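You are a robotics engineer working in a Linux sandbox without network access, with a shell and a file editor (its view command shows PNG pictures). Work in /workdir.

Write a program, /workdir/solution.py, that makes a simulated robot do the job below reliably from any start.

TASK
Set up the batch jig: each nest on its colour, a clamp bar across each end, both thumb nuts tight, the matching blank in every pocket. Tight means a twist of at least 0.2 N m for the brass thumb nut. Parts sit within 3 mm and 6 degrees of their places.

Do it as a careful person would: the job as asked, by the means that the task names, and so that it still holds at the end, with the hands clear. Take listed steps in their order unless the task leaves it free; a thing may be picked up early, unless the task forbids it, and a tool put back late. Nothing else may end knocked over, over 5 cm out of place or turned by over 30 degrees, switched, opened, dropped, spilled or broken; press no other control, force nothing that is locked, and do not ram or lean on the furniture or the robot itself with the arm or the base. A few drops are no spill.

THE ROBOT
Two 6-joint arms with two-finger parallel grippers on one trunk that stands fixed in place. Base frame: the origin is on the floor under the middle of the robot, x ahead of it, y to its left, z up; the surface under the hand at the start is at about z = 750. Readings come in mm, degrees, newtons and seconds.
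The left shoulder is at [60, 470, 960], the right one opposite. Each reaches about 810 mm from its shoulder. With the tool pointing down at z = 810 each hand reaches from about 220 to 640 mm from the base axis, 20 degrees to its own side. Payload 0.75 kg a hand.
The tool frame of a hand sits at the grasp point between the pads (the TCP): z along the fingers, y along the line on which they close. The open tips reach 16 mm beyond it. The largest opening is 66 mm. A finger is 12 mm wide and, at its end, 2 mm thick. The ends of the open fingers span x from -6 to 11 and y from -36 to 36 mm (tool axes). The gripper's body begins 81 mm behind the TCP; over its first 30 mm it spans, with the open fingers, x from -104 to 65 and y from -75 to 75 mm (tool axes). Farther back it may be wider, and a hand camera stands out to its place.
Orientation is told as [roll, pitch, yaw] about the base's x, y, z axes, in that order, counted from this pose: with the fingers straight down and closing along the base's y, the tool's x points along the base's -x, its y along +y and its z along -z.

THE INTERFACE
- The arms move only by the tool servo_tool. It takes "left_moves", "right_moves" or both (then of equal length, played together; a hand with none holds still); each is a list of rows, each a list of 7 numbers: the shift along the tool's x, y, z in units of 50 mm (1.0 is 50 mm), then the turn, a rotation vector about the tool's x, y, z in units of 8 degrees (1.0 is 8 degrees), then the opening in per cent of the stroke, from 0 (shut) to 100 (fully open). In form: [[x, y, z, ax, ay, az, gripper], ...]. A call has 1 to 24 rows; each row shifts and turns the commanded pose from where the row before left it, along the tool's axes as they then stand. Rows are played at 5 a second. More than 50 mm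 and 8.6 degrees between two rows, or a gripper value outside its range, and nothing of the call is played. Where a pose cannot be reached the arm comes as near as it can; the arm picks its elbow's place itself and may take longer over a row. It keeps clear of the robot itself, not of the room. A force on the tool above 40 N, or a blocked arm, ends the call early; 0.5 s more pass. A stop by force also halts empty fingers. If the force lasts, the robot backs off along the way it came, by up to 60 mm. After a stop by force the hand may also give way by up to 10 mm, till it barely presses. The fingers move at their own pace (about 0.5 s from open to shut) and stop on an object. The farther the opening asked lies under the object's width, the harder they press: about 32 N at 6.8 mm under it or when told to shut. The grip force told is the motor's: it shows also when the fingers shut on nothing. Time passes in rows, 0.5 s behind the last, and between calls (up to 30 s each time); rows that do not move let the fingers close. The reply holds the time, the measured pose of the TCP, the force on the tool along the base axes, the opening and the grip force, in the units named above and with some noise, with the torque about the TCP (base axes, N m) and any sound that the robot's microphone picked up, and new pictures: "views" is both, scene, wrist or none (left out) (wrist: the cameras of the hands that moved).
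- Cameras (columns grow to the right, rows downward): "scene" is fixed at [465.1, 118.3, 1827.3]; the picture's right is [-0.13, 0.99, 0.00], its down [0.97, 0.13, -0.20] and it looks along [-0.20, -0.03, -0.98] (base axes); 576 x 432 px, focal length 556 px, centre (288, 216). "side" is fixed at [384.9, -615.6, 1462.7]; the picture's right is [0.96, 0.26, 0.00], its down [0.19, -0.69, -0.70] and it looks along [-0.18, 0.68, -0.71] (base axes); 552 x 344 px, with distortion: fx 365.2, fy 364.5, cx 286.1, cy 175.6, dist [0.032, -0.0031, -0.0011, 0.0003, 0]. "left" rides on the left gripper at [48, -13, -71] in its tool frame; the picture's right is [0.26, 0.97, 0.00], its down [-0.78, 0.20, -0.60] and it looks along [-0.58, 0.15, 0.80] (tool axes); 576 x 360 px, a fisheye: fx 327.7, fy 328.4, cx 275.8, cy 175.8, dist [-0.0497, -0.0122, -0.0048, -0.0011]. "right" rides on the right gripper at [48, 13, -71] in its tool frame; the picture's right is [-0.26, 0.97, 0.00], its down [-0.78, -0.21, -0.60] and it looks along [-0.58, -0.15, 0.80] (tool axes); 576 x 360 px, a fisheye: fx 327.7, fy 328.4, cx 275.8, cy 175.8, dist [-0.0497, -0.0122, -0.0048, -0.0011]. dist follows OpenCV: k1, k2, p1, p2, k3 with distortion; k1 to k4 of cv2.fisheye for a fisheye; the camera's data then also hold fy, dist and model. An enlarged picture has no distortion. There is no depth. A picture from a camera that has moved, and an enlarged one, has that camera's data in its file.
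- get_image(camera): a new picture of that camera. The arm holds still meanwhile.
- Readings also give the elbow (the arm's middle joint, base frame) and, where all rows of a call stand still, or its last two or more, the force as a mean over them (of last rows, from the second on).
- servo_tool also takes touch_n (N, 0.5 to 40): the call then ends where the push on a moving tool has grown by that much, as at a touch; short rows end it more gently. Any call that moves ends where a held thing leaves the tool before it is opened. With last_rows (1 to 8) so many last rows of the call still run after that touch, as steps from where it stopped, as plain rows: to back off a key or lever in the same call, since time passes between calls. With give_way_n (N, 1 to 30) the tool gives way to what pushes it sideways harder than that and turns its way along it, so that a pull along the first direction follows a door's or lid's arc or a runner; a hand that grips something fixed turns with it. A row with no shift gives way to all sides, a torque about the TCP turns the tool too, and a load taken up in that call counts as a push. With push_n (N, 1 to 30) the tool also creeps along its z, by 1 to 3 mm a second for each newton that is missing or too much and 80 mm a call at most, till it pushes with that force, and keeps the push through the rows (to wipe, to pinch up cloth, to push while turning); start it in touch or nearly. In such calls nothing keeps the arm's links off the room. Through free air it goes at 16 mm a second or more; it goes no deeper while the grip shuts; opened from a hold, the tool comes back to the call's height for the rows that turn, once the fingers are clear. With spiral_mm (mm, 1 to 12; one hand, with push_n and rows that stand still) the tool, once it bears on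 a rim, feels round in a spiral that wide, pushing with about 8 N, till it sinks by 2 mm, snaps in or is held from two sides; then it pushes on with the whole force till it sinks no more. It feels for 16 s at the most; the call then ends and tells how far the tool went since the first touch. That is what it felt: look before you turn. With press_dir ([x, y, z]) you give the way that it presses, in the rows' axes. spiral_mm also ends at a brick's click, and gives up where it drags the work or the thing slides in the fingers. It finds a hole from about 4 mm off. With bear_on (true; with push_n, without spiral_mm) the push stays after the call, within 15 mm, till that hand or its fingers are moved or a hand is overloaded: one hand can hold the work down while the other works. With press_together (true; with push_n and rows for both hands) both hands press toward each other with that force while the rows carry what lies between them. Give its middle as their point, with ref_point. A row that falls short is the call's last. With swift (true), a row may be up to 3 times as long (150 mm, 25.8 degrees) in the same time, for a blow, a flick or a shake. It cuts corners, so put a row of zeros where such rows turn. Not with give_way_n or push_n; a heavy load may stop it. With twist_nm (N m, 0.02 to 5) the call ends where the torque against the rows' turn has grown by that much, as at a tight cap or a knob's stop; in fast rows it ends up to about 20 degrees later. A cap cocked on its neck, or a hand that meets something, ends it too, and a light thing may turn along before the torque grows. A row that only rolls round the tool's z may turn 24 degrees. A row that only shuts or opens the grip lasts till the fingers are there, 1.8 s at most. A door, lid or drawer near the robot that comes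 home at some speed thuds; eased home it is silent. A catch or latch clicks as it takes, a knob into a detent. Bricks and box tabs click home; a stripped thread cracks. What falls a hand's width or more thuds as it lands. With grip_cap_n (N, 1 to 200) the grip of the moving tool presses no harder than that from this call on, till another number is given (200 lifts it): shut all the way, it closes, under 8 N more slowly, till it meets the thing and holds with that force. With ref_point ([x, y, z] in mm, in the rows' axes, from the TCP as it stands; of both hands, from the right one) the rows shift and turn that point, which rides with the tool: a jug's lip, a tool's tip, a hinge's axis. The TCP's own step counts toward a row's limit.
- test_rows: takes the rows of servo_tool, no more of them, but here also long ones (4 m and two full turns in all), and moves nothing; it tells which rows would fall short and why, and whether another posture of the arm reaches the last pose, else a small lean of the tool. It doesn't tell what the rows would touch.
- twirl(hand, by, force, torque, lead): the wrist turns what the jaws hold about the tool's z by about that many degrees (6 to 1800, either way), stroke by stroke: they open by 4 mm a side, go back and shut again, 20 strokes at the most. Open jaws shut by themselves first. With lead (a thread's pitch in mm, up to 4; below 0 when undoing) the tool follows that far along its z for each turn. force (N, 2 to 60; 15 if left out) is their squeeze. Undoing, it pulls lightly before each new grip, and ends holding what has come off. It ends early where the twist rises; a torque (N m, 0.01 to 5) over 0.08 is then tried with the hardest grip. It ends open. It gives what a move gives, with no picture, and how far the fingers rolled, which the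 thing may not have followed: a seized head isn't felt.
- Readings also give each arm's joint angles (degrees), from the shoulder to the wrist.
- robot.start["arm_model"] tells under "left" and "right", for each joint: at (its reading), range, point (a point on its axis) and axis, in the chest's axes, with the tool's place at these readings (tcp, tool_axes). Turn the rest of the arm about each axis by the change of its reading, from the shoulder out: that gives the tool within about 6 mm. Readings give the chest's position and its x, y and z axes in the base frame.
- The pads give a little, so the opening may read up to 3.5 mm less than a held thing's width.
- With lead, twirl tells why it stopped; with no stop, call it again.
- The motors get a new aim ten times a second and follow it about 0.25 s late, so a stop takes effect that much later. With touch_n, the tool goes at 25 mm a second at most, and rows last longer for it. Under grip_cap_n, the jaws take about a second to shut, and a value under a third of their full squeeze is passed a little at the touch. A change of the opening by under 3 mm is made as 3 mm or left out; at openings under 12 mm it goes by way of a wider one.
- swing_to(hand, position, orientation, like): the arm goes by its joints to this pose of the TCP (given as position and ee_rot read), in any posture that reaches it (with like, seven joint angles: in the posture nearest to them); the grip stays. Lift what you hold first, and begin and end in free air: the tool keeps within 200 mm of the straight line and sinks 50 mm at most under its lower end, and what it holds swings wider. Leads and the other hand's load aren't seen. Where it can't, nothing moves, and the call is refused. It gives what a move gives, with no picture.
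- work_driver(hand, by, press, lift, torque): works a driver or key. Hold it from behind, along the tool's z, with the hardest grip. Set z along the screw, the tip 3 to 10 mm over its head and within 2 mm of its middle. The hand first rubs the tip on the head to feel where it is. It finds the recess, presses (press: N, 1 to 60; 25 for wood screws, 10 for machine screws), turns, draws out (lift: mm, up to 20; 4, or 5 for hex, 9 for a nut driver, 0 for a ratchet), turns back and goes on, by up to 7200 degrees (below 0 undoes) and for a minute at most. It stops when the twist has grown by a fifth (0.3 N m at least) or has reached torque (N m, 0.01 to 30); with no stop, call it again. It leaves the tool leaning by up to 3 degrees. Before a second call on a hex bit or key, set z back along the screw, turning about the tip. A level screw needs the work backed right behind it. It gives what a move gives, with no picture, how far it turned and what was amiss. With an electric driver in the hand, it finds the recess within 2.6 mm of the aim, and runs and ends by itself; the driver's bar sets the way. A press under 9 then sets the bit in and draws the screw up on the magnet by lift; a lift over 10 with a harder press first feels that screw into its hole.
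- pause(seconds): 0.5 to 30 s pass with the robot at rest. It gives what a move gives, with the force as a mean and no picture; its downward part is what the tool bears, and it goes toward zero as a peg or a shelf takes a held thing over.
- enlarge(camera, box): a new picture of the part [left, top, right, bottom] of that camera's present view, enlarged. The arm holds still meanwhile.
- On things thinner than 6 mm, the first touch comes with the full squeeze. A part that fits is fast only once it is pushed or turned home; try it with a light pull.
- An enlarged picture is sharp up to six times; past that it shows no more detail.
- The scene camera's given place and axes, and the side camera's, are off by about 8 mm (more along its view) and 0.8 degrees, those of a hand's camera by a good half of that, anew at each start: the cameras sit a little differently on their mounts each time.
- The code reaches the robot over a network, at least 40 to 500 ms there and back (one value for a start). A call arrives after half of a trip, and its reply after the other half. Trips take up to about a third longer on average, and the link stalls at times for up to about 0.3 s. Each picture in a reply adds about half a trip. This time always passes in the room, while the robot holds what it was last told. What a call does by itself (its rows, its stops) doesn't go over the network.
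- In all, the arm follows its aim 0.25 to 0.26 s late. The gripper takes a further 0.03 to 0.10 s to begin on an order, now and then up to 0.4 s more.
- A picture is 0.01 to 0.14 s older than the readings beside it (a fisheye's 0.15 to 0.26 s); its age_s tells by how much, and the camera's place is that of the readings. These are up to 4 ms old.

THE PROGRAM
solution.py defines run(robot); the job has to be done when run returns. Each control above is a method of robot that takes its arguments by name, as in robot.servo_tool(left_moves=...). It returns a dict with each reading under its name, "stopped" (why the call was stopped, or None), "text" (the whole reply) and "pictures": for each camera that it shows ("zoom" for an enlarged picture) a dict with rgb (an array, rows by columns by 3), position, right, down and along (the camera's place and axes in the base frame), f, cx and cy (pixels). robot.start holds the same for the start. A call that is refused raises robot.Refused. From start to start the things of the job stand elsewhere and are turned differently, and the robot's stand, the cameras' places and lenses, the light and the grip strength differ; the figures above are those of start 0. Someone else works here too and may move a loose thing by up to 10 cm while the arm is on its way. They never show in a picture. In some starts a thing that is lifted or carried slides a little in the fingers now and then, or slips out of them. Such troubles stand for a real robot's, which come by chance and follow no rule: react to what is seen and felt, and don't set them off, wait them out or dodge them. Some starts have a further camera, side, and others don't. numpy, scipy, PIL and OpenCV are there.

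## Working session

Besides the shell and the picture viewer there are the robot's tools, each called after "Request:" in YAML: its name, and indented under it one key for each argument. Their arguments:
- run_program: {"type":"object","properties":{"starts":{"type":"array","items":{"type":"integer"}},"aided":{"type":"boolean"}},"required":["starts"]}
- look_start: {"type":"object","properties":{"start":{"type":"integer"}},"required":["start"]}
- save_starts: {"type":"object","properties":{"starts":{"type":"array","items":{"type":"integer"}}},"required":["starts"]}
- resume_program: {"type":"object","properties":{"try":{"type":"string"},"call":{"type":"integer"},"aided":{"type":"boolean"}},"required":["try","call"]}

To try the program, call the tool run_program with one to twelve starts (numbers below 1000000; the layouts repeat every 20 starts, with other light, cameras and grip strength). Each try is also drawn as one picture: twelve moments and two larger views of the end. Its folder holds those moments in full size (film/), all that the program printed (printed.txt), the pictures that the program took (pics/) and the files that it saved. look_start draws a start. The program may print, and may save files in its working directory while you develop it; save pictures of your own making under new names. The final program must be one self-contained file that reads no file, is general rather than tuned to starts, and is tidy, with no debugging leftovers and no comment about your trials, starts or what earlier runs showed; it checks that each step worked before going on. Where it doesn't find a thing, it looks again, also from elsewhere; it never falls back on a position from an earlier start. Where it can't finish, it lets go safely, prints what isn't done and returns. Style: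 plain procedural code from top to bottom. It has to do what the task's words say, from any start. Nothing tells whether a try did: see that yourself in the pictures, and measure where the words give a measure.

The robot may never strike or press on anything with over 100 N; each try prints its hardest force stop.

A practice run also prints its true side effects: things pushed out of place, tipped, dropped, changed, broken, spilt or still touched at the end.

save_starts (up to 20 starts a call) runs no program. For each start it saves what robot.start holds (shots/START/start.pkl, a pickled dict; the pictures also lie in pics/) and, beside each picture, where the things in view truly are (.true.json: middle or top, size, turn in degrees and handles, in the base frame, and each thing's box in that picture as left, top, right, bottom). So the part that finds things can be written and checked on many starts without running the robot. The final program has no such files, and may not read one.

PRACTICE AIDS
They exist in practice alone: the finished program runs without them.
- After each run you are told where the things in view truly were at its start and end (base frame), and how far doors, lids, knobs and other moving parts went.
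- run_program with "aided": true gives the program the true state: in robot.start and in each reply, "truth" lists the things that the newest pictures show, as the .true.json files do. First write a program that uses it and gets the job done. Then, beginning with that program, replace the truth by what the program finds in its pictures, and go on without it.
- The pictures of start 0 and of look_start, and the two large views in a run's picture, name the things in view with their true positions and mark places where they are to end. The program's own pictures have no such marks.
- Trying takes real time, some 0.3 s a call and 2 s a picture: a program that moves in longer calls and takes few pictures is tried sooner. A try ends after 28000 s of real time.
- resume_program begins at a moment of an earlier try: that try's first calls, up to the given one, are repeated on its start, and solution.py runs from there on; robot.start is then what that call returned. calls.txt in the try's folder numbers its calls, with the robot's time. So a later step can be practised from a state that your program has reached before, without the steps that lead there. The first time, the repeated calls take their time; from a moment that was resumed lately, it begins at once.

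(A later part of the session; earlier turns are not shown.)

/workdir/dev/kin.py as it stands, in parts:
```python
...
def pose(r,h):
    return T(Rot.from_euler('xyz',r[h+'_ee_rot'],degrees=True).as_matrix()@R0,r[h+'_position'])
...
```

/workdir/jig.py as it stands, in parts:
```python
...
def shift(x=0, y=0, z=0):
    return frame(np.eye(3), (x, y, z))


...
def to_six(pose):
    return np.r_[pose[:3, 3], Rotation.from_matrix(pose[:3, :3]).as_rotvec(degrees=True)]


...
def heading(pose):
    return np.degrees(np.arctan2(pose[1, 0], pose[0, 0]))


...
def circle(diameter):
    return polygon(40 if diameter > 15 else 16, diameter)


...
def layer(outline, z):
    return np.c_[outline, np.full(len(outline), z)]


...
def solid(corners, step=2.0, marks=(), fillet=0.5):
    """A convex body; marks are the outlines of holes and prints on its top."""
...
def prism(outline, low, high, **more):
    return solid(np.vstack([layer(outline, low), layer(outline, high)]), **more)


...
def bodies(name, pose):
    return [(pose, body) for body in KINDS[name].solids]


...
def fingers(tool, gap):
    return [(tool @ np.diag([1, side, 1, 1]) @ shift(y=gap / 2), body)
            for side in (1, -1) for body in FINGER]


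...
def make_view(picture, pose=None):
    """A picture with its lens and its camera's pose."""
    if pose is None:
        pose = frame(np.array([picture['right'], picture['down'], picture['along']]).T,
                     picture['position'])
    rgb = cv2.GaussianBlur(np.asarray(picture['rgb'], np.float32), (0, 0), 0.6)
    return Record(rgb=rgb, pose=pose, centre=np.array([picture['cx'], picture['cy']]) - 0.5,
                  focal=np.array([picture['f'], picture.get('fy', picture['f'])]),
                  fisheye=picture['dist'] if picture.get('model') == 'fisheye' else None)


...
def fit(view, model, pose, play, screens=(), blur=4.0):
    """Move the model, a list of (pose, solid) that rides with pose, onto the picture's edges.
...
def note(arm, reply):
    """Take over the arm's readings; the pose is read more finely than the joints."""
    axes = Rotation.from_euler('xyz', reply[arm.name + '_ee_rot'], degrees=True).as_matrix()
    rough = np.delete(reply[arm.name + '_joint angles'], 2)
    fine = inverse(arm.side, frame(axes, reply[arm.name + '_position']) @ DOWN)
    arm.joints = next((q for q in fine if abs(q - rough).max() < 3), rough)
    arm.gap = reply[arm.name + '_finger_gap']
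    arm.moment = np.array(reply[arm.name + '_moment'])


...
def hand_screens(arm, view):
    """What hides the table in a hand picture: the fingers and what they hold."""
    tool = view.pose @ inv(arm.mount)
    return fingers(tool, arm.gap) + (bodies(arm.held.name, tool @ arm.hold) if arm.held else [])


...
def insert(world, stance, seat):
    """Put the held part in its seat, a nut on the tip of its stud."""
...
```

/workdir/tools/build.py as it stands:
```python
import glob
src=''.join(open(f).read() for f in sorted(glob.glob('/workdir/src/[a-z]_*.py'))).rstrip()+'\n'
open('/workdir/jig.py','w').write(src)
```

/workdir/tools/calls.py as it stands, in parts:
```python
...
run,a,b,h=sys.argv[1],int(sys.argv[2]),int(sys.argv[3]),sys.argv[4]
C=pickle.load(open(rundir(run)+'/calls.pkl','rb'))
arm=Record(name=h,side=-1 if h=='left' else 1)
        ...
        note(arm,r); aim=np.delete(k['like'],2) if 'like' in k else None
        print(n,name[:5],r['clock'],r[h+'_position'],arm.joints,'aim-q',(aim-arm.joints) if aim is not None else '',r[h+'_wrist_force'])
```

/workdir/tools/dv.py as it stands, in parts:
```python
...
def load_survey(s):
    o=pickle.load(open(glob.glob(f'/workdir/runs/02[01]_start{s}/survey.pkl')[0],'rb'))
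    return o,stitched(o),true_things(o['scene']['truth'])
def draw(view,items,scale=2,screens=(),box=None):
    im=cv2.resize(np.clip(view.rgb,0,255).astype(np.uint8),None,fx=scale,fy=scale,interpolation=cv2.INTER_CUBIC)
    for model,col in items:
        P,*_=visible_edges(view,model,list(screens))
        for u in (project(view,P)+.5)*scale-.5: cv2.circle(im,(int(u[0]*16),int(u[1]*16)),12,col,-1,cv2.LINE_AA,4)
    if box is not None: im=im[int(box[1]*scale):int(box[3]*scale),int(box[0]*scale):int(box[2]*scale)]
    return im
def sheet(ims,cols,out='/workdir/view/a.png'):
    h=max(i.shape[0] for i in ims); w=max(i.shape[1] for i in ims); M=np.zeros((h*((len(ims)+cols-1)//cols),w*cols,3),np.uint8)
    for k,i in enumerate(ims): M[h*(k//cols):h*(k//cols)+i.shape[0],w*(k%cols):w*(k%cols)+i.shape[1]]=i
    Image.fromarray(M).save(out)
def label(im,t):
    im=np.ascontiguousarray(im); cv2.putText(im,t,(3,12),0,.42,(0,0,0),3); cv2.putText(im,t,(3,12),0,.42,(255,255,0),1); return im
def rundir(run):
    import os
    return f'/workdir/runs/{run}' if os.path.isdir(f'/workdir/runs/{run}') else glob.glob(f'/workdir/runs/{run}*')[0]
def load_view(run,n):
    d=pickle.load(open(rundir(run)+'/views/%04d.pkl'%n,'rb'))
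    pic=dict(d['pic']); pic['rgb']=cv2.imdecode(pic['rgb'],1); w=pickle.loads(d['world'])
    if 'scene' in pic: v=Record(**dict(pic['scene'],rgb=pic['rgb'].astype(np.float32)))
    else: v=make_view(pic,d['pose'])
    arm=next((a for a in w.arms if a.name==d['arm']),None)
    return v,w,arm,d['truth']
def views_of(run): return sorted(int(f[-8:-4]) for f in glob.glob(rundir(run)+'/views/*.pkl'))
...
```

```bash
cd /workdir/runs; grep -h "REFUSED" 02[2-6]*/log.txt | wc -l; cat > /workdir/tools/an26.py <<'E'
from dv import *
import re,ast
for f in sorted(glob.glob('/workdir/runs/02[2-6]*/log.txt')):
    d=f[:-8]
    try: calls=pickle.load(open(d+'/calls.pkl','rb'))
    except Exception as e: continue
    byn={c[0]:c for c in calls}; seen=set()
    for line in open(f):
        if 'REFUSED' in line:
            n=int(line[:4]); k=ast.literal_eval(line[line.index('{'):line.index('}')+1]); h=k['hand']
            m=n
            while m in byn and h+'_joint angles' not in byn[m][3]: m-=1
            if m not in byn: continue
            r=byn[m][3]; o='left' if h=='right' else 'right'
            key=(h,tuple(np.round(k['like'])))
            if key in seen: continue
            seen.add(key)
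            print(d[-11:],n,h[0],np.delete(r[h+'_joint angles'],2).round(),'->',np.delete(k['like'],2).round(),np.round(r[h+'_position']),np.round(k['position']),'gap',round(r[h+'_finger_gap']),'F',np.round(r[h+'_wrist_force']),'oth',np.round(r[o+'_position']))
E
cd /workdir/tools; python an26.py
```

```text
10
026_start10 610 r [  57.   30.   94.  -17.   23. -147.] -> [-48. -42. 124.   0.  96.  -3.] [385. -10. 862.] [ 160. -579. 1067.] gap 24 F [-0. -1. -3.] oth [ 158.  578. 1063.]
026_start10 1141 l [-48. -42. 124.  -0.  96.  -3.] -> [49. 44. 55.  4. 83. 46.] [ 158.  578. 1063.] [405.  58. 883.] gap 46 F [0. 1. 0.] oth [ 161. -578. 1065.]
/026_start3 182 r [ 71.  63.  42.   2.  67. 159.] -> [ 71.  63.  42.   2.  67. 159.] [252. 108. 763.] [250. 112. 766.] gap 18 F [1. 0. 7.] oth [ 159.  578. 1064.]
/026_start3 270 r [ 70.  55.  58.   6.  52. 155.] -> [ 70.  56.  58.   7.  51. 155.] [250. 108. 772.] [248. 112. 769.] gap 18 F [0. 1. 0.] oth [ 159.  578. 1064.]
/026_start6 240 l [  56.   51.   56.   -4.   68. -118.] -> [ 32.  56.  37.  10.  80. 127.] [396.   4. 814.] [555. 121. 864.] gap 17 F [ 0.  0. -2.] oth [ 159. -578. 1065.]
/026_start6 329 l [ 33.  60.  30.   3.  92. -51.] -> [-48. -42. 124.   0.  96.  -3.] [544. 142. 859.] [ 159.  578. 1067.] gap 18 F [ 4. -2. -2.] oth [ 158. -577. 1065.]
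/026_start6 360 l [  58.   48.   62.   -4.   65. -116.] -> [ 30.  50.  44.  10.  79. 125.] [370.   3. 814.] [554. 144. 888.] gap 18 F [ 0. -0. -2.] oth [ 158. -577. 1065.]
/026_start6 621 l [-48. -42. 123.   0.  97.  -3.] -> [46. 47. 47. -4. 77. 50.] [ 160.  579. 1069.] [480.  55. 899.] gap 24 F [-0.  1. -0.] oth [ 157. -583. 1048.]
/026_start9 381 r [  53.   61.   32.   -5.   63. -167.] -> [-48. -42. 124.   0.  97.  -3.] [479.  56. 853.] [ 159. -579. 1067.] gap 25 F [-5. -6.  0.] oth [ 159.  577. 1064.]
/026_start9 421 l [ 54.  61.  36.  10.  72. 138.] -> [ 33.  42.  60.  -9.  90. -45.] [396. -58. 822.] [495. 221. 892.] gap 25 F [ 0. -0. -2.] oth [ 160. -578. 1065.]
```

```bash
cd /workdir/tools; cat > an27.py <<'E'
from dv import *
ims=[]
for run in sorted(glob.glob('/workdir/runs/026*')):
    run=run.split('/')[-1]; c=0
    for n in views_of(run):
        d=pickle.load(open(rundir(run)+'/views/%04d.pkl'%n,'rb'))
        if d['arm'] and d['pic'].get('model')!='fisheye' and 'scene' not in d['pic']:
            v,w,arm,t=load_view(run,n)
            c+=1
            if c>1: break
            print(run,n,arm.name,arm.key,v.rgb.shape,v.focal)
            tool=v.pose@inv(arm.mount)
            im=draw(v,[(bodies('nut',tool@arm.hold),(255,0,0)),(fingers(tool,arm.gap),(0,255,0))],1)
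            ims.append(label(cv2.resize(im,None,fx=480/im.shape[1],fy=480/im.shape[1]),run+' %d'%n))
sheet(ims,3)
E
python an27.py; grep -h -i "nut" /workdir/start0/pics/000_scene.true.json | head; python -c "
import json,glob
f=glob.glob('/workdir/shots/0/**/*scene.true.json',recursive=True)[0]
for t in json.load(open(f)):
    if 'nut' in t['name'] or 'seal' in t['name'] or 'cube' in t['name'] or 'hex' in t['name']: print(t)
"
```

```text
026_start10 318 right ('right', 0, 0) (576, 576, 3) [1534.8 1534.8]
026_start2 334 left ('left', 0, 0) (576, 576, 3) [1448.6 1448.6]
026_start3 335 left ('left', 0, 0) (576, 576, 3) [1360. 1360.]
026_start4 318 right ('right', 0, 0) (576, 576, 3) [1460.1 1460.1]
026_start6 429 right ('right', 23, 0) (576, 576, 3) [1506.1 1506.1]
026_start7 279 right ('right', 8, 0) (576, 576, 3) [1463.4 1463.4]
026_start9 379 right ('right', -23, 0) (576, 576, 3) [1493.9 1493.9]grep: /workdir/start0/pics/000_scene.true.json: No such file or directory
Traceback (most recent call last):
  File "<string>", line 5, in <module>
    if 'nut' in t['name'] or 'seal' in t['name'] or 'cube' in t['name'] or 'hex' in t['name']: print(t)
                ~^^^^^^^^
TypeError: string indices must be integers, not 'str'
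```

View /workdir/view/a.png

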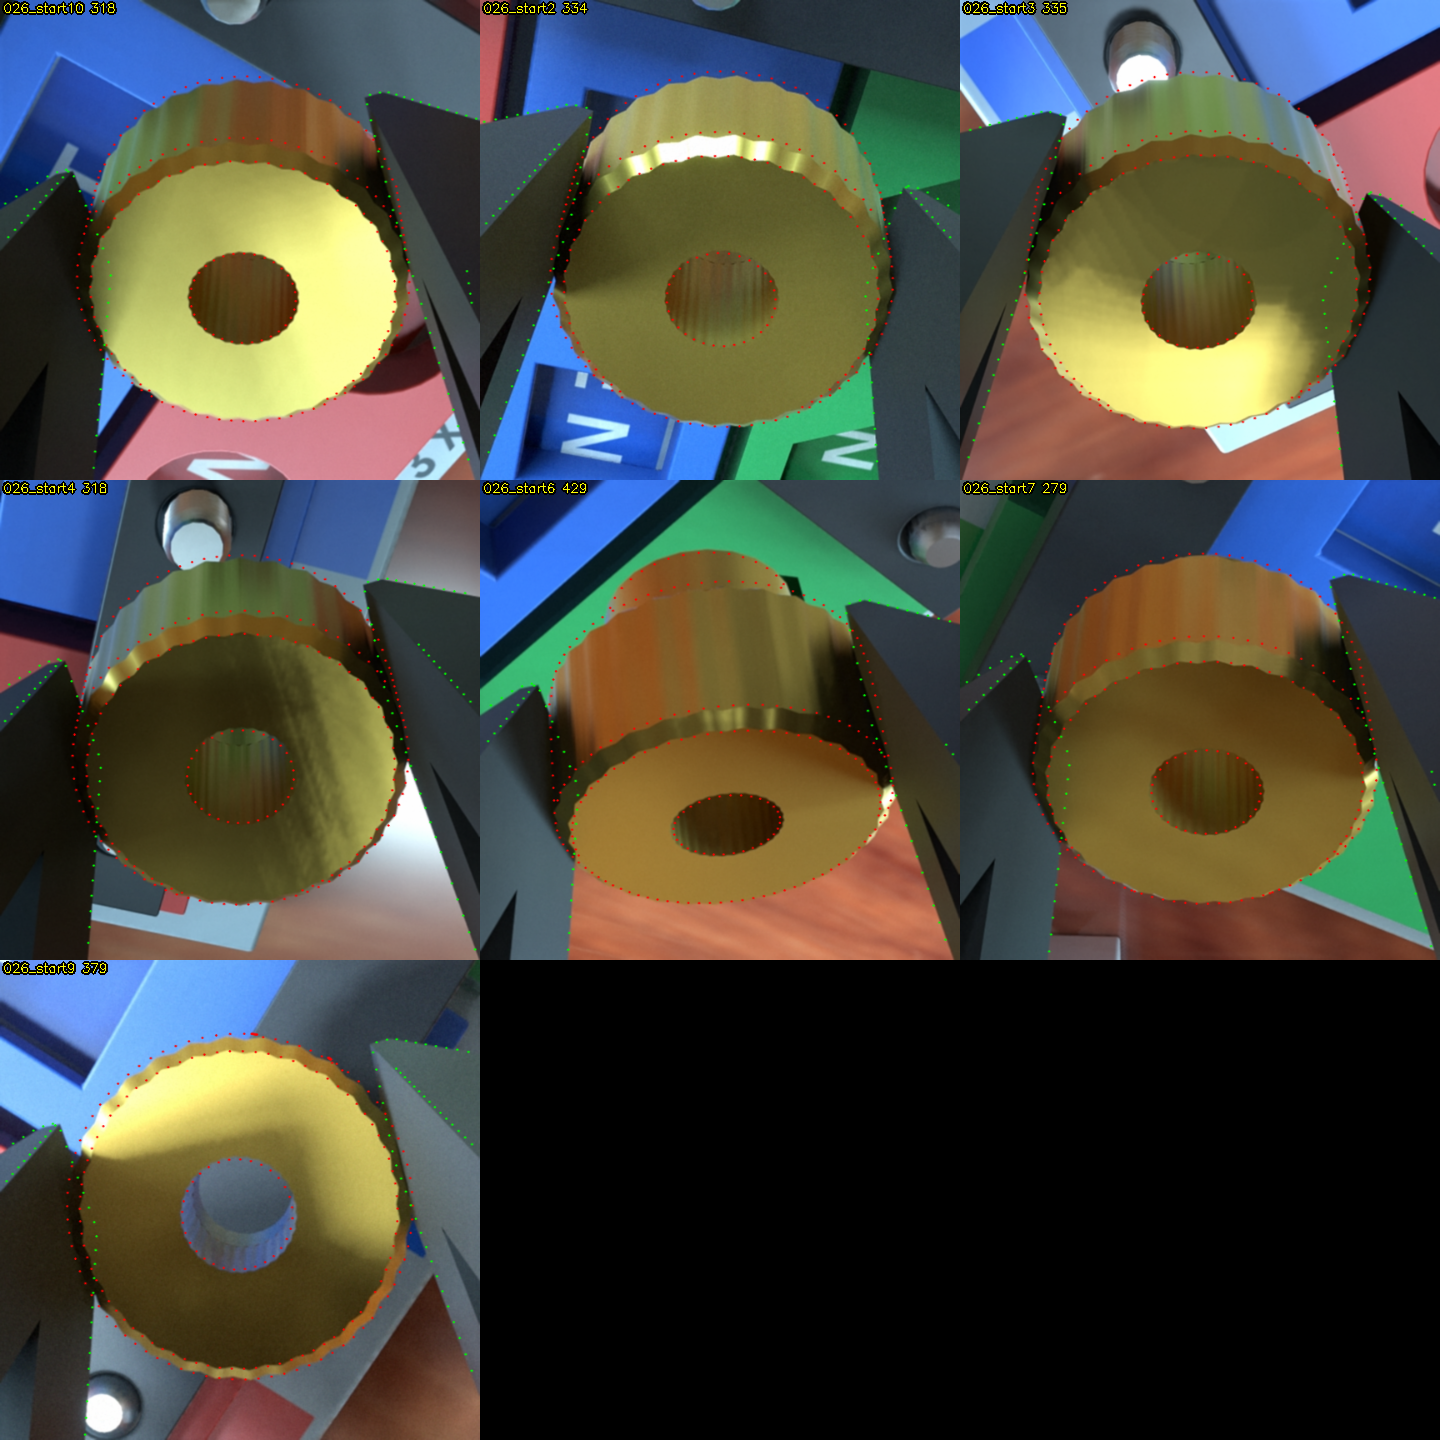

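```bash
cd /workdir/tools; cat > an28.py <<'E'
from dv import *
from scipy.optimize import minimize
zs=[];ts=[]
for run in sorted(glob.glob('/workdir/runs/026*')):
    run=run.split('/')[-1]; c=0
    for n in views_of(run):
        d=pickle.load(open(rundir(run)+'/views/%04d.pkl'%n,'rb'))
        if d['arm'] and d['pic'].get('model')!='fisheye' and 'scene' not in d['pic']:
            v,w,arm,t=load_view(run,n); c+=1
            if c>2: break
            zs.append((v,v.pose@inv(arm.mount),arm.hold,arm.gap))
    for line in open(rundir(run)+'/log.txt'):
        pass
def nut(D,Dt,hole,ch,low,cb=0):
    head=[layer(circle(d),z) for d,z in ((D,low),(D,21-ch),(Dt,21))]
    return [solid(np.vstack(head),step=1.2,marks=[circle(hole)],fillet=0),prism(circle(16),0,low)]
poses=[t@h for v,t,h,g in zs]
def score(x,show=False):
    S=nut(25.6,*x); r=[]
    for k,(v,tool,hold,gap) in enumerate(zs):
        p=poses[k]
        f=fit(v,[(p,b) for b in S],p,(3,3,3,3,3,.1),fingers(tool,gap-1),6)
        r.append(f.share)
        if show: poses[k]=f.pose; print(to_six(inv(tool@hold)@f.pose),round(f.share,2),round(f.swell,2))
    return -np.mean(r)
x=np.array([23.9,8.4,1.3,8])
score(x,True)
for it in range(3):
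    for i,s in enumerate((.15,.07,.15,.4)):
        vals=[score(x+np.eye(4)[i]*s*k) for k in (-2,-1,0,1,2)]
        x=x+np.eye(4)[i]*s*(np.argmin(vals)-2); print(i,x,np.round(vals,3)*1)
score(x,True)
ims=[]
for k,(v,tool,hold,gap) in enumerate(zs[::2]):
    im=draw(v,[([(poses[2*k],b) for b in nut(25.6,*x)],(255,0,0))],1); ims.append(cv2.resize(im,None,fx=480/im.shape[1],fy=480/im.shape[1]))
sheet(ims[:6],3)
E
python an28.py
```

```text
[ 0.41 -0.07 -0.55  0.09  0.27 -0.02] 0.41 -0.13
[ 0.65  0.09 -0.63  0.51 -0.46  0.01] 0.43 0.14
[ 0.93  0.19 -0.88  0.11 -0.93  0.03] 0.38 0.17
[ 0.61  0.26 -0.52  0.35 -0.59  0.03] 0.4 0.01
[-0.06  0.26 -0.08  0.45  0.73  0.03] 0.43 -0.87
[ 0.14  0.31 -0.24  0.71  0.34 -0.01] 0.38 -0.43
[ 0.49  0.09 -0.4   0.55 -0.38  0.  ] 0.38 -0.04
[ 0.33 -0.03 -0.05  0.05 -0.29  0.01] 0.39 -0.11
[-1.36  0.13  0.88 -0.45  0.33  0.01] 0.44 -1.28
[-1.12  0.08  0.77 -0.61  0.45  0.  ] 0.44 -1.22
[ 0.03 -0.02 -0.14  0.13  0.52 -0.01] 0.38 -0.8
[ 0.43 -0.07 -0.4  -0.19 -0.25  0.01] 0.41 0.39
[-0.06 -0.31 -0.88 -0.86  0.7   0.03] 0.33 1.15
0 [23.75  8.4   1.3   8.  ] [-0.41 -0.42 -0.4  -0.39 -0.38]
1 [23.75  8.54  1.3   8.  ] [-0.4  -0.41 -0.42 -0.43 -0.46]
2 [23.75  8.54  1.3   8.  ] [-0.45 -0.46 -0.46 -0.46 -0.44]
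3 [23.75  8.54  1.3   8.8 ] [-0.43 -0.44 -0.46 -0.48 -0.49]
0 [23.45  8.54  1.3   8.8 ] [-0.5  -0.49 -0.49 -0.46 -0.43]
1 [23.45  8.61  1.3   8.8 ] [-0.45 -0.47 -0.5  -0.51 -0.51]
2 [23.45  8.61  1.45  8.8 ] [-0.52 -0.52 -0.51 -0.54 -0.53]
3 [23.45  8.61  1.45  9.2 ] [-0.49 -0.51 -0.54 -0.56 -0.54]
0 [23.45  8.61  1.45  9.2 ] [-0.5  -0.52 -0.56 -0.54 -0.51]
1 [23.45  8.61  1.45  9.2 ] [-0.54 -0.56 -0.56 -0.55 -0.52]
2 [23.45  8.61  1.45  9.2 ] [-0.54 -0.53 -0.56 -0.55 -0.55]
3 [23.45  8.61  1.45  9.2 ] [-0.51 -0.54 -0.56 -0.54 -0.52]
[-0.34  0.3   0.54  0.49  0.19 -0.02] 0.6 0.72
[ 0.01  0.08  0.19 -0.13 -0.27 -0.01] 0.58 0.88
[-0.17 -0.03  0.43 -0.12 -0.33  0.05] 0.52 -0.12
[-0.24  0.02  0.46 -0.01 -0.23  0.05] 0.59 0.08
[-0.44 -0.39  0.67 -0.91  0.11  0.05] 0.57 0.42
[-0.45 -0.25  0.53 -0.58  0.25  0.03] 0.57 0.52
[ 0.    0.1   0.41  0.02 -0.67 -0.  ] 0.47 0.63
[-0.23 -0.03  0.72 -0.45 -0.35  0.01] 0.53 0.64
[-1.16  0.15  0.83 -0.15 -0.35  0.01] 0.62 -0.17
[-1.    0.1   0.79 -0.31 -0.22 -0.01] 0.64 -0.23
[-0.92  0.5   0.91  0.75  0.41 -0.02] 0.56 -0.08
[ 0.13  0.22  0.33  0.27 -0.8   0.03] 0.55 0.61
[ 0.32 -0.54  0.44 -1.83 -0.88  0.03] 0.52 -0.11
```

View /workdir/view/a.png

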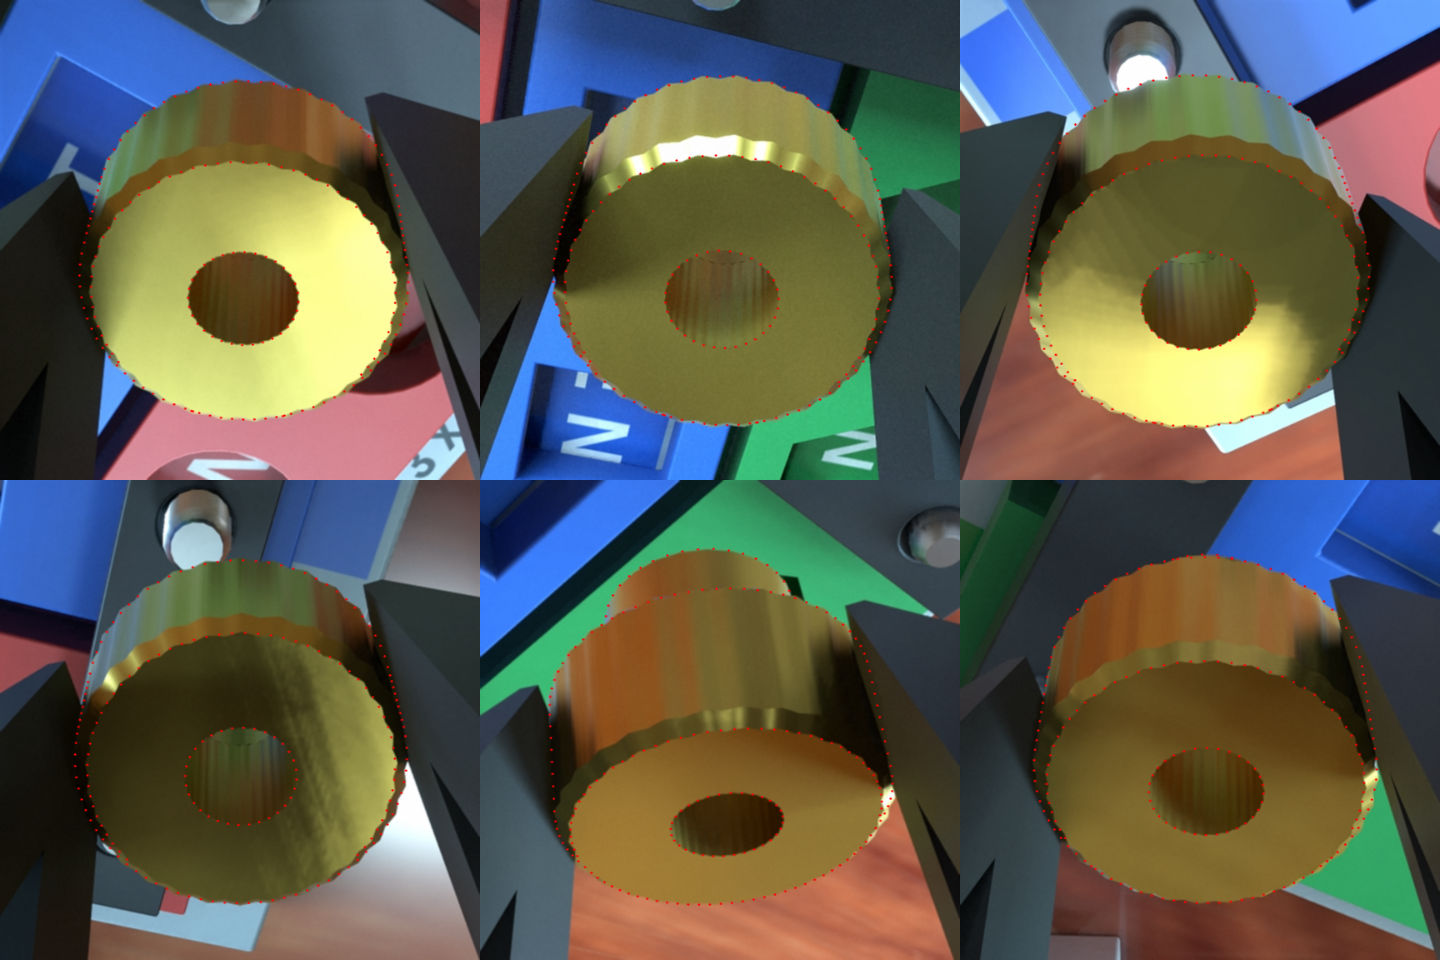

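```bash
cd /workdir/tools; cat > an29.py <<'E'
from dv import *
def nut(s,H=21):
    head=[layer(circle(d*s),z) for d,z in ((25.6,H-12),(25.6,H-1.45),(23.45,H))]
    return [solid(np.vstack(head),step=1.2,marks=[circle(8.6*s)],fillet=0),prism(circle(16),0,H-12)]
first=1
for run in sorted(glob.glob('/workdir/runs/02[56]*')):
    run=run.split('/')[-1]; L=open(rundir(run)+'/log.txt').read().split('\n')
    for i,line in enumerate(L):
        if 'locate ->' in line and 'pick' in L[i-1]:
            n=int(line[:4]); name=L[i-1].split('pick ')[1].split(' [')[0]
            if name not in('nut','bar'): continue
            try: v,w,arm,t=load_view(run,n)
            except Exception as e: continue
            if first: print([x for x in t if 'nut' in x['name']][:1]); first=0
            pos=np.array(line.split('[')[1].split(']')[0].split(),float)
            if name=='bar': print(run,n,'   bar z %.1f'%pos[2]); continue
            p=shift(*pos); out=[]
            for s in (1,1.01):
                f=fit(v,[(p,b) for b in nut(s)],p,(3,3,3,.5,.5,.1),hand_screens(arm,v),3)
                out.append('z %.1f sh %.2f sw %.2f'%(f.pose[2,3],f.share,f.swell))
            print(run,n,'nut old %.1f'%pos[2],out)
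E
python an29.py
```

```text
Traceback (most recent call last):
  File "/workdir/tools/an29.py", line 7, in <module>
    run=run.split('/')[-1]; L=open(rundir(run)+'/log.txt').read().split('\n')
                              ~~~~^^^^^^^^^^^^^^^^^^^^^^^^
FileNotFoundError: [Errno 2] No such file or directory: '/workdir/runs/025_start11/log.txt'
```

```bash
cd /workdir/tools; sed -i "s/02\[56\]\*/026*/" an29.py; python an29.py
```

```text
[{'name': 'brass thumb nut', 'centre': [309.0, -88.0, 760.0], 'size': [26.0, 26.0, 21.0], 'yaw': -85.0, 'tilt': 0, 'foot_top_z': [750.0, 771.0]}]
026_start10 231    bar z 748.5
026_start10 261    bar z 749.6
026_start10 282    bar z 749.7
026_start10 307 nut old 752.8 ['z 753.6 sh 0.76 sw -0.38', 'z 752.4 sh 0.76 sw -0.37']
026_start10 511 nut old 751.9 ['z 752.8 sh 0.71 sw -0.15', 'z 751.6 sh 0.71 sw -0.16']
026_start2 228    bar z 748.1
026_start2 251    bar z 749.9
026_start2 278    bar z 749.1
026_start2 297    bar z 749.6
026_start2 324 nut old 752.5 ['z 753.3 sh 0.69 sw -0.44', 'z 752.3 sh 0.69 sw -0.45']
026_start3 169    bar z 751.4
026_start3 208    bar z 750.4
026_start3 229    bar z 749.1
026_start3 253    bar z 751.1
026_start3 297    bar z 749.7
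026_start3 324 nut old 751.2 ['z 751.9 sh 0.73 sw 0.11', 'z 750.8 sh 0.73 sw 0.10']
026_start4 217    bar z 750.5
026_start4 245    bar z 749.9
026_start4 268    bar z 747.8
026_start4 307 nut old 752.5 ['z 753.4 sh 0.76 sw -0.22', 'z 752.2 sh 0.76 sw -0.22']
026_start6 172    bar z 751.1
026_start6 210    bar z 750.3
026_start6 232    bar z 752.2
026_start6 265    bar z 750.5
026_start6 305    bar z 751.5
026_start6 351    bar z 751.5
026_start6 384    bar z 751.1
026_start6 417 nut old 752.8 ['z 753.4 sh 0.82 sw -0.05', 'z 752.5 sh 0.82 sw -0.06']
026_start6 554 nut old 752.6 ['z 753.3 sh 0.83 sw 0.12', 'z 752.4 sh 0.83 sw 0.13']
026_start7 181    bar z 749.1
026_start7 212    bar z 748.9
026_start7 235    bar z 750.5
026_start7 267 nut old 752.2 ['z 752.9 sh 0.81 sw -0.27', 'z 751.9 sh 0.80 sw -0.26']
026_start7 436 nut old 752.5 ['z 753.5 sh 0.68 sw -0.13', 'z 752.2 sh 0.68 sw -0.14']
026_start9 201    bar z 750.9
026_start9 205    bar z 751.0
026_start9 225    bar z 748.0
026_start9 247    bar z 750.1
026_start9 292    bar z 750.4
026_start9 312    bar z 748.3
026_start9 340    bar z 750.1
026_start9 368 nut old 754.5 ['z 758.0 sh 0.78 sw -1.24', 'z 756.9 sh 0.77 sw -1.28']
026_start9 415 nut old 752.4 ['z 755.6 sh 0.69 sw -1.19', 'z 754.3 sh 0.69 sw -1.19']
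```

```bash
cd /workdir/tools; cat > an30.py <<'E'
from dv import *
ims=[]
for s in range(100,120):
    o,v,T=load_survey(s)
    jig=[p for n,p in T if n=='jig'][0]
    P=np.array([p[:2,3] for n,p in T if n!='jig'])
    print(s,'jig',jig[:2,3],round(heading(jig)),'parts x',P[:,0].min()-jig[0,3],P[:,0].max()-jig[0,3],'y',P[:,1].min()-jig[1,3],P[:,1].max()-jig[1,3],len(P))
    if s in(100,103,106,109,110,111): ims.append(label(o['scene']['pictures']['scene']['rgb'].copy(),str(s)))
sheet(ims,3)
E
python an30.py
```

```text
100 jig [440. 190.] -90 parts x -135.0 27.0 y -485.0 331.0 15
101 jig [440. 140.] -90 parts x -151.0 59.0 y -435.0 323.0 15
102 jig [490. 190.] -90 parts x -134.0 41.0 y -467.0 319.0 15
103 jig [390. 190.] -90 parts x -135.0 62.0 y -499.0 329.0 15
104 jig [390.  90.] -90 parts x -130.0 62.0 y -507.0 325.0 15
105 jig [540.  40.] -90 parts x -142.0 43.0 y -526.0 337.0 15
106 jig [469. 116.] 2 parts x -113.0 92.0 y -513.0 315.0 15
107 jig [440.  40.] -90 parts x -131.0 73.0 y -475.0 350.0 15
108 jig [490. 190.] -90 parts x -121.0 62.0 y -511.0 326.0 15
109 jig [490. 140.] -90 parts x -147.0 26.0 y -502.0 320.0 15
110 jig [390.  90.] -90 parts x -132.0 49.0 y -502.0 303.0 15
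111 jig [490.  40.] -90 parts x -131.0 51.0 y -450.0 327.0 15
112 jig [313. 148.] -88 parts x -107.0 79.0 y -405.0 299.0 15
113 jig [440.  90.] -90 parts x -130.0 67.0 y -477.0 318.0 15
114 jig [340. 190.] -90 parts x -127.0 51.0 y -452.0 333.0 15
115 jig [490. 190.] -90 parts x -125.0 52.0 y -483.0 320.0 15
116 jig [440. 190.] -90 parts x -146.0 70.0 y -478.0 323.0 15
117 jig [363.  38.] -3 parts x -103.0 89.0 y -457.0 328.0 15
118 jig [440. 140.] -90 parts x -140.0 64.0 y -487.0 311.0 15
119 jig [490. -10.] -90 parts x -143.0 51.0 y -518.0 331.0 15
```

View /workdir/view/a.png

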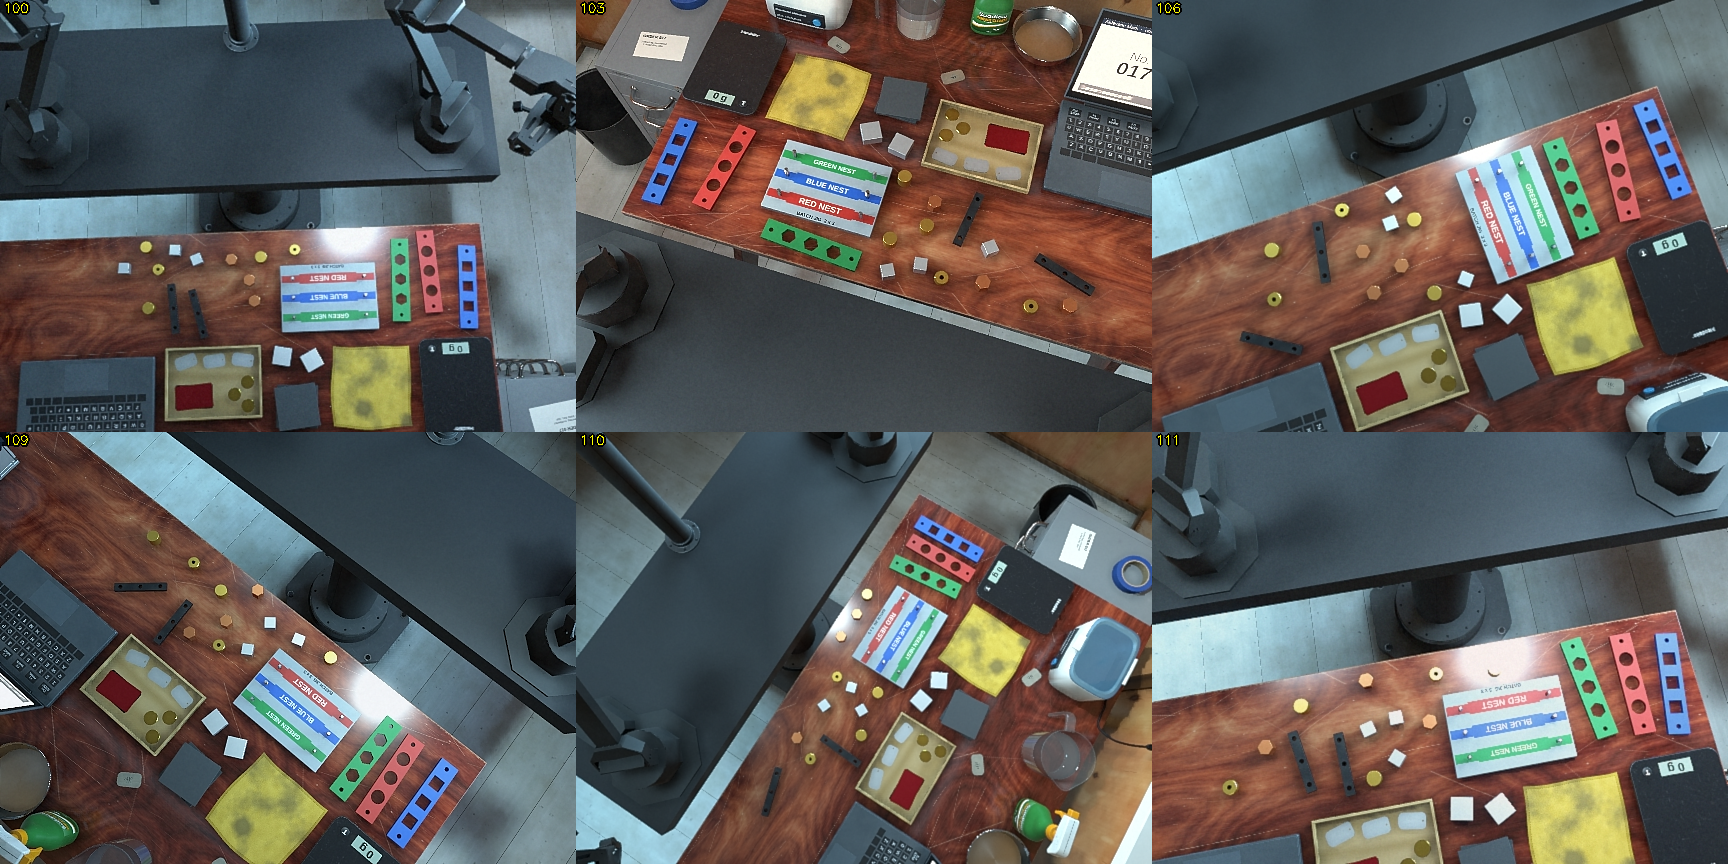

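```bash
cd /workdir; python - <<'E'
import glob,sys
sys.path.insert(0,'tools')
from dv import *
fs=sorted(glob.glob('/workdir/shots/*/pics/*side.png'))[:5]
print(fs)
ims=[label(np.array(Image.open(f).convert('RGB')),f.split('/')[3]) for f in fs]
ims.append(np.array(Image.open(sorted(glob.glob('/workdir/runs/026_start9/film/*'))[-3]).convert('RGB').resize((552,344))))
sheet(ims,3)
print(glob.glob('/workdir/runs/026_start9/*'))
E
```

```text
['/workdir/shots/0/pics/000_side.png', '/workdir/shots/1/pics/000_side.png', '/workdir/shots/10/pics/000_side.png', '/workdir/shots/11/pics/000_side.png', '/workdir/shots/12/pics/000_side.png']
['/workdir/runs/026_start9/jig_copy.txt', '/workdir/runs/026_start9/log.txt', '/workdir/runs/026_start9/film', '/workdir/runs/026_start9/calls.txt', '/workdir/runs/026_start9/solution.py', '/workdir/runs/026_start9/views', '/workdir/runs/026_start9/ck', '/workdir/runs/026_start9/printed.txt', '/workdir/runs/026_start9/calls.pkl', '/workdir/runs/026_start9/pics', '/workdir/runs/026_start9/film.png']
```

View /workdir/view/a.png

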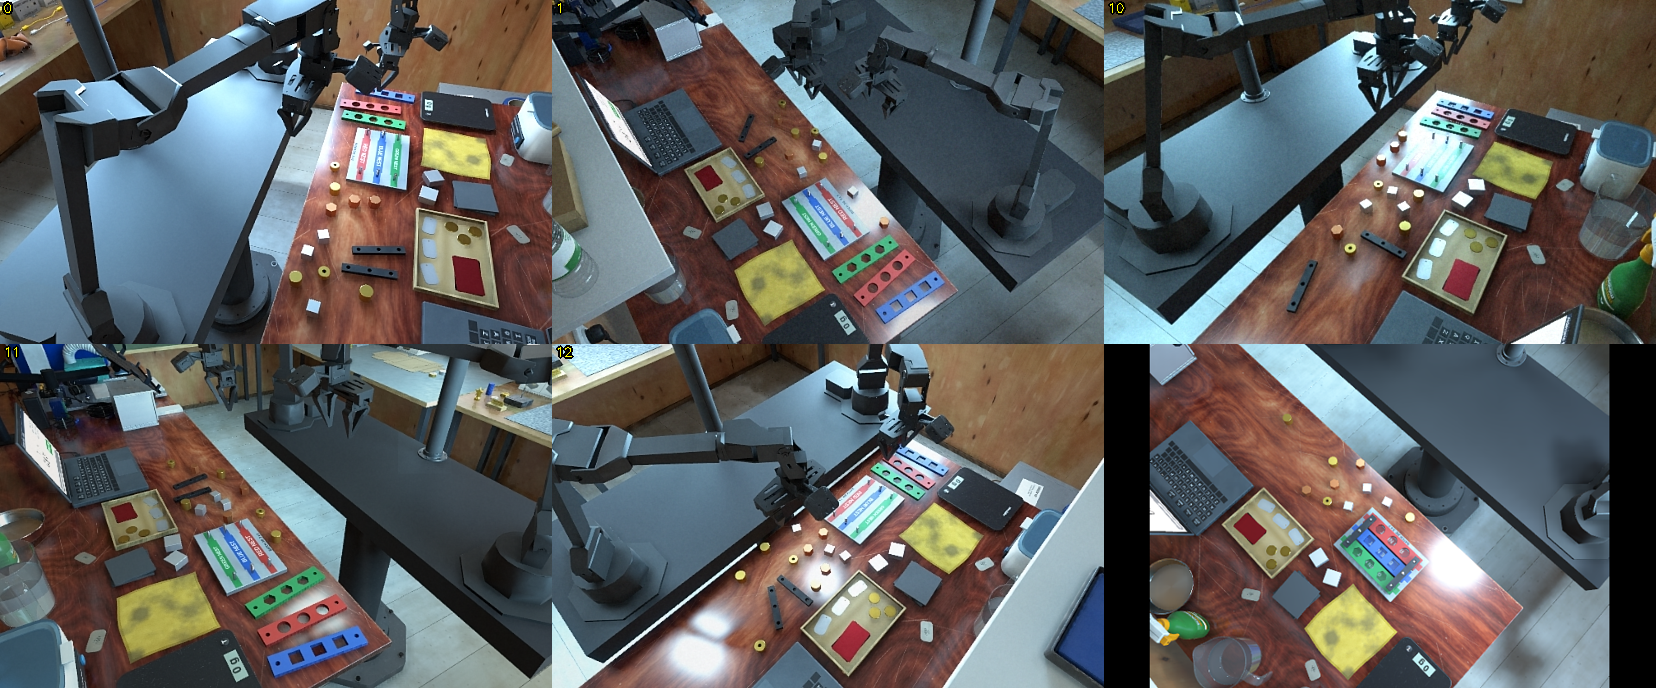

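```bash
cd /workdir/tools; cat an24.py an25.py; cat build.py
```

```text
from dv import *
ims=[]
def calib_views(run,name):
    out=[]
    for n in views_of(run):
        v,w,arm,T=load_view(run,n)
        if arm and arm.name==name and not arm.calibrated: out.append((v,w,arm))
        if len(out)==8: break
    return out
if __name__=='__main__':
  for run,name in (('026_start1/','left'),('026_start0/','left'),('026_start8/','right'),('026_start3/','left')):
    V=calib_views(run,name); arm=V[0][2]; views=[v for v,_,_ in V]
    fit_mount(arm,views); print(run,name,to_six(inv(arm.drawn_mount)@arm.mount))
    view=Record(**dict(vars(views[0]),rgb=np.mean([v.rgb for v in views],0)*1.8,pose=arm.mount))
    F=fingers(np.eye(4),66)
    ims.append(label(draw(view,[(F[::2],(255,255,0))],1.2,F[1::2]),run+name))
  sheet(ims,2)
from an24 import *
for s in (0,1,2,3,4,6,7,8,9,10):
  for name in ('left','right'):
    V=calib_views('026_start%d'%s,name)
    if not V: continue
    arm=V[0][2]; views=[v for v,_,_ in V]; t0=time.time()
    view = Record(**dict(vars(views[0]), rgb=np.mean([v.rgb for v in views], 0), pose=arm.drawn_mount))
    starts = [shift(*arm.drawn_mount[:3,:3]@p) for p in itertools.product((-8, 0, 8), (-8, 0, 8), (-14,-7,0,7, 14))]
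    R=[fit(view, fingers(p, 66)[::2], p, (6, 6, 6, 0.3, 0.3, 0.3), fingers(p, 66)[1::2], 16) for p in starts]
    best=max(R,key=lambda f:f.share); good=[norm(r.pose[:3,3]-best.pose[:3,3])<1 for r in R]
    print(s,name,'%.2f'%best.share,sum(good),'next %.2f'%max([r.share for r,g in zip(R,good) if not g]),to_six(inv(arm.drawn_mount)@inv(best.pose)@arm.drawn_mount),'sw %.2f'%best.swell,'%.1fs'%(time.time()-t0))
import glob
src=''.join(open(f).read() for f in sorted(glob.glob('/workdir/src/[a-z]_*.py'))).rstrip()+'\n'
open('/workdir/jig.py','w').write(src)
```

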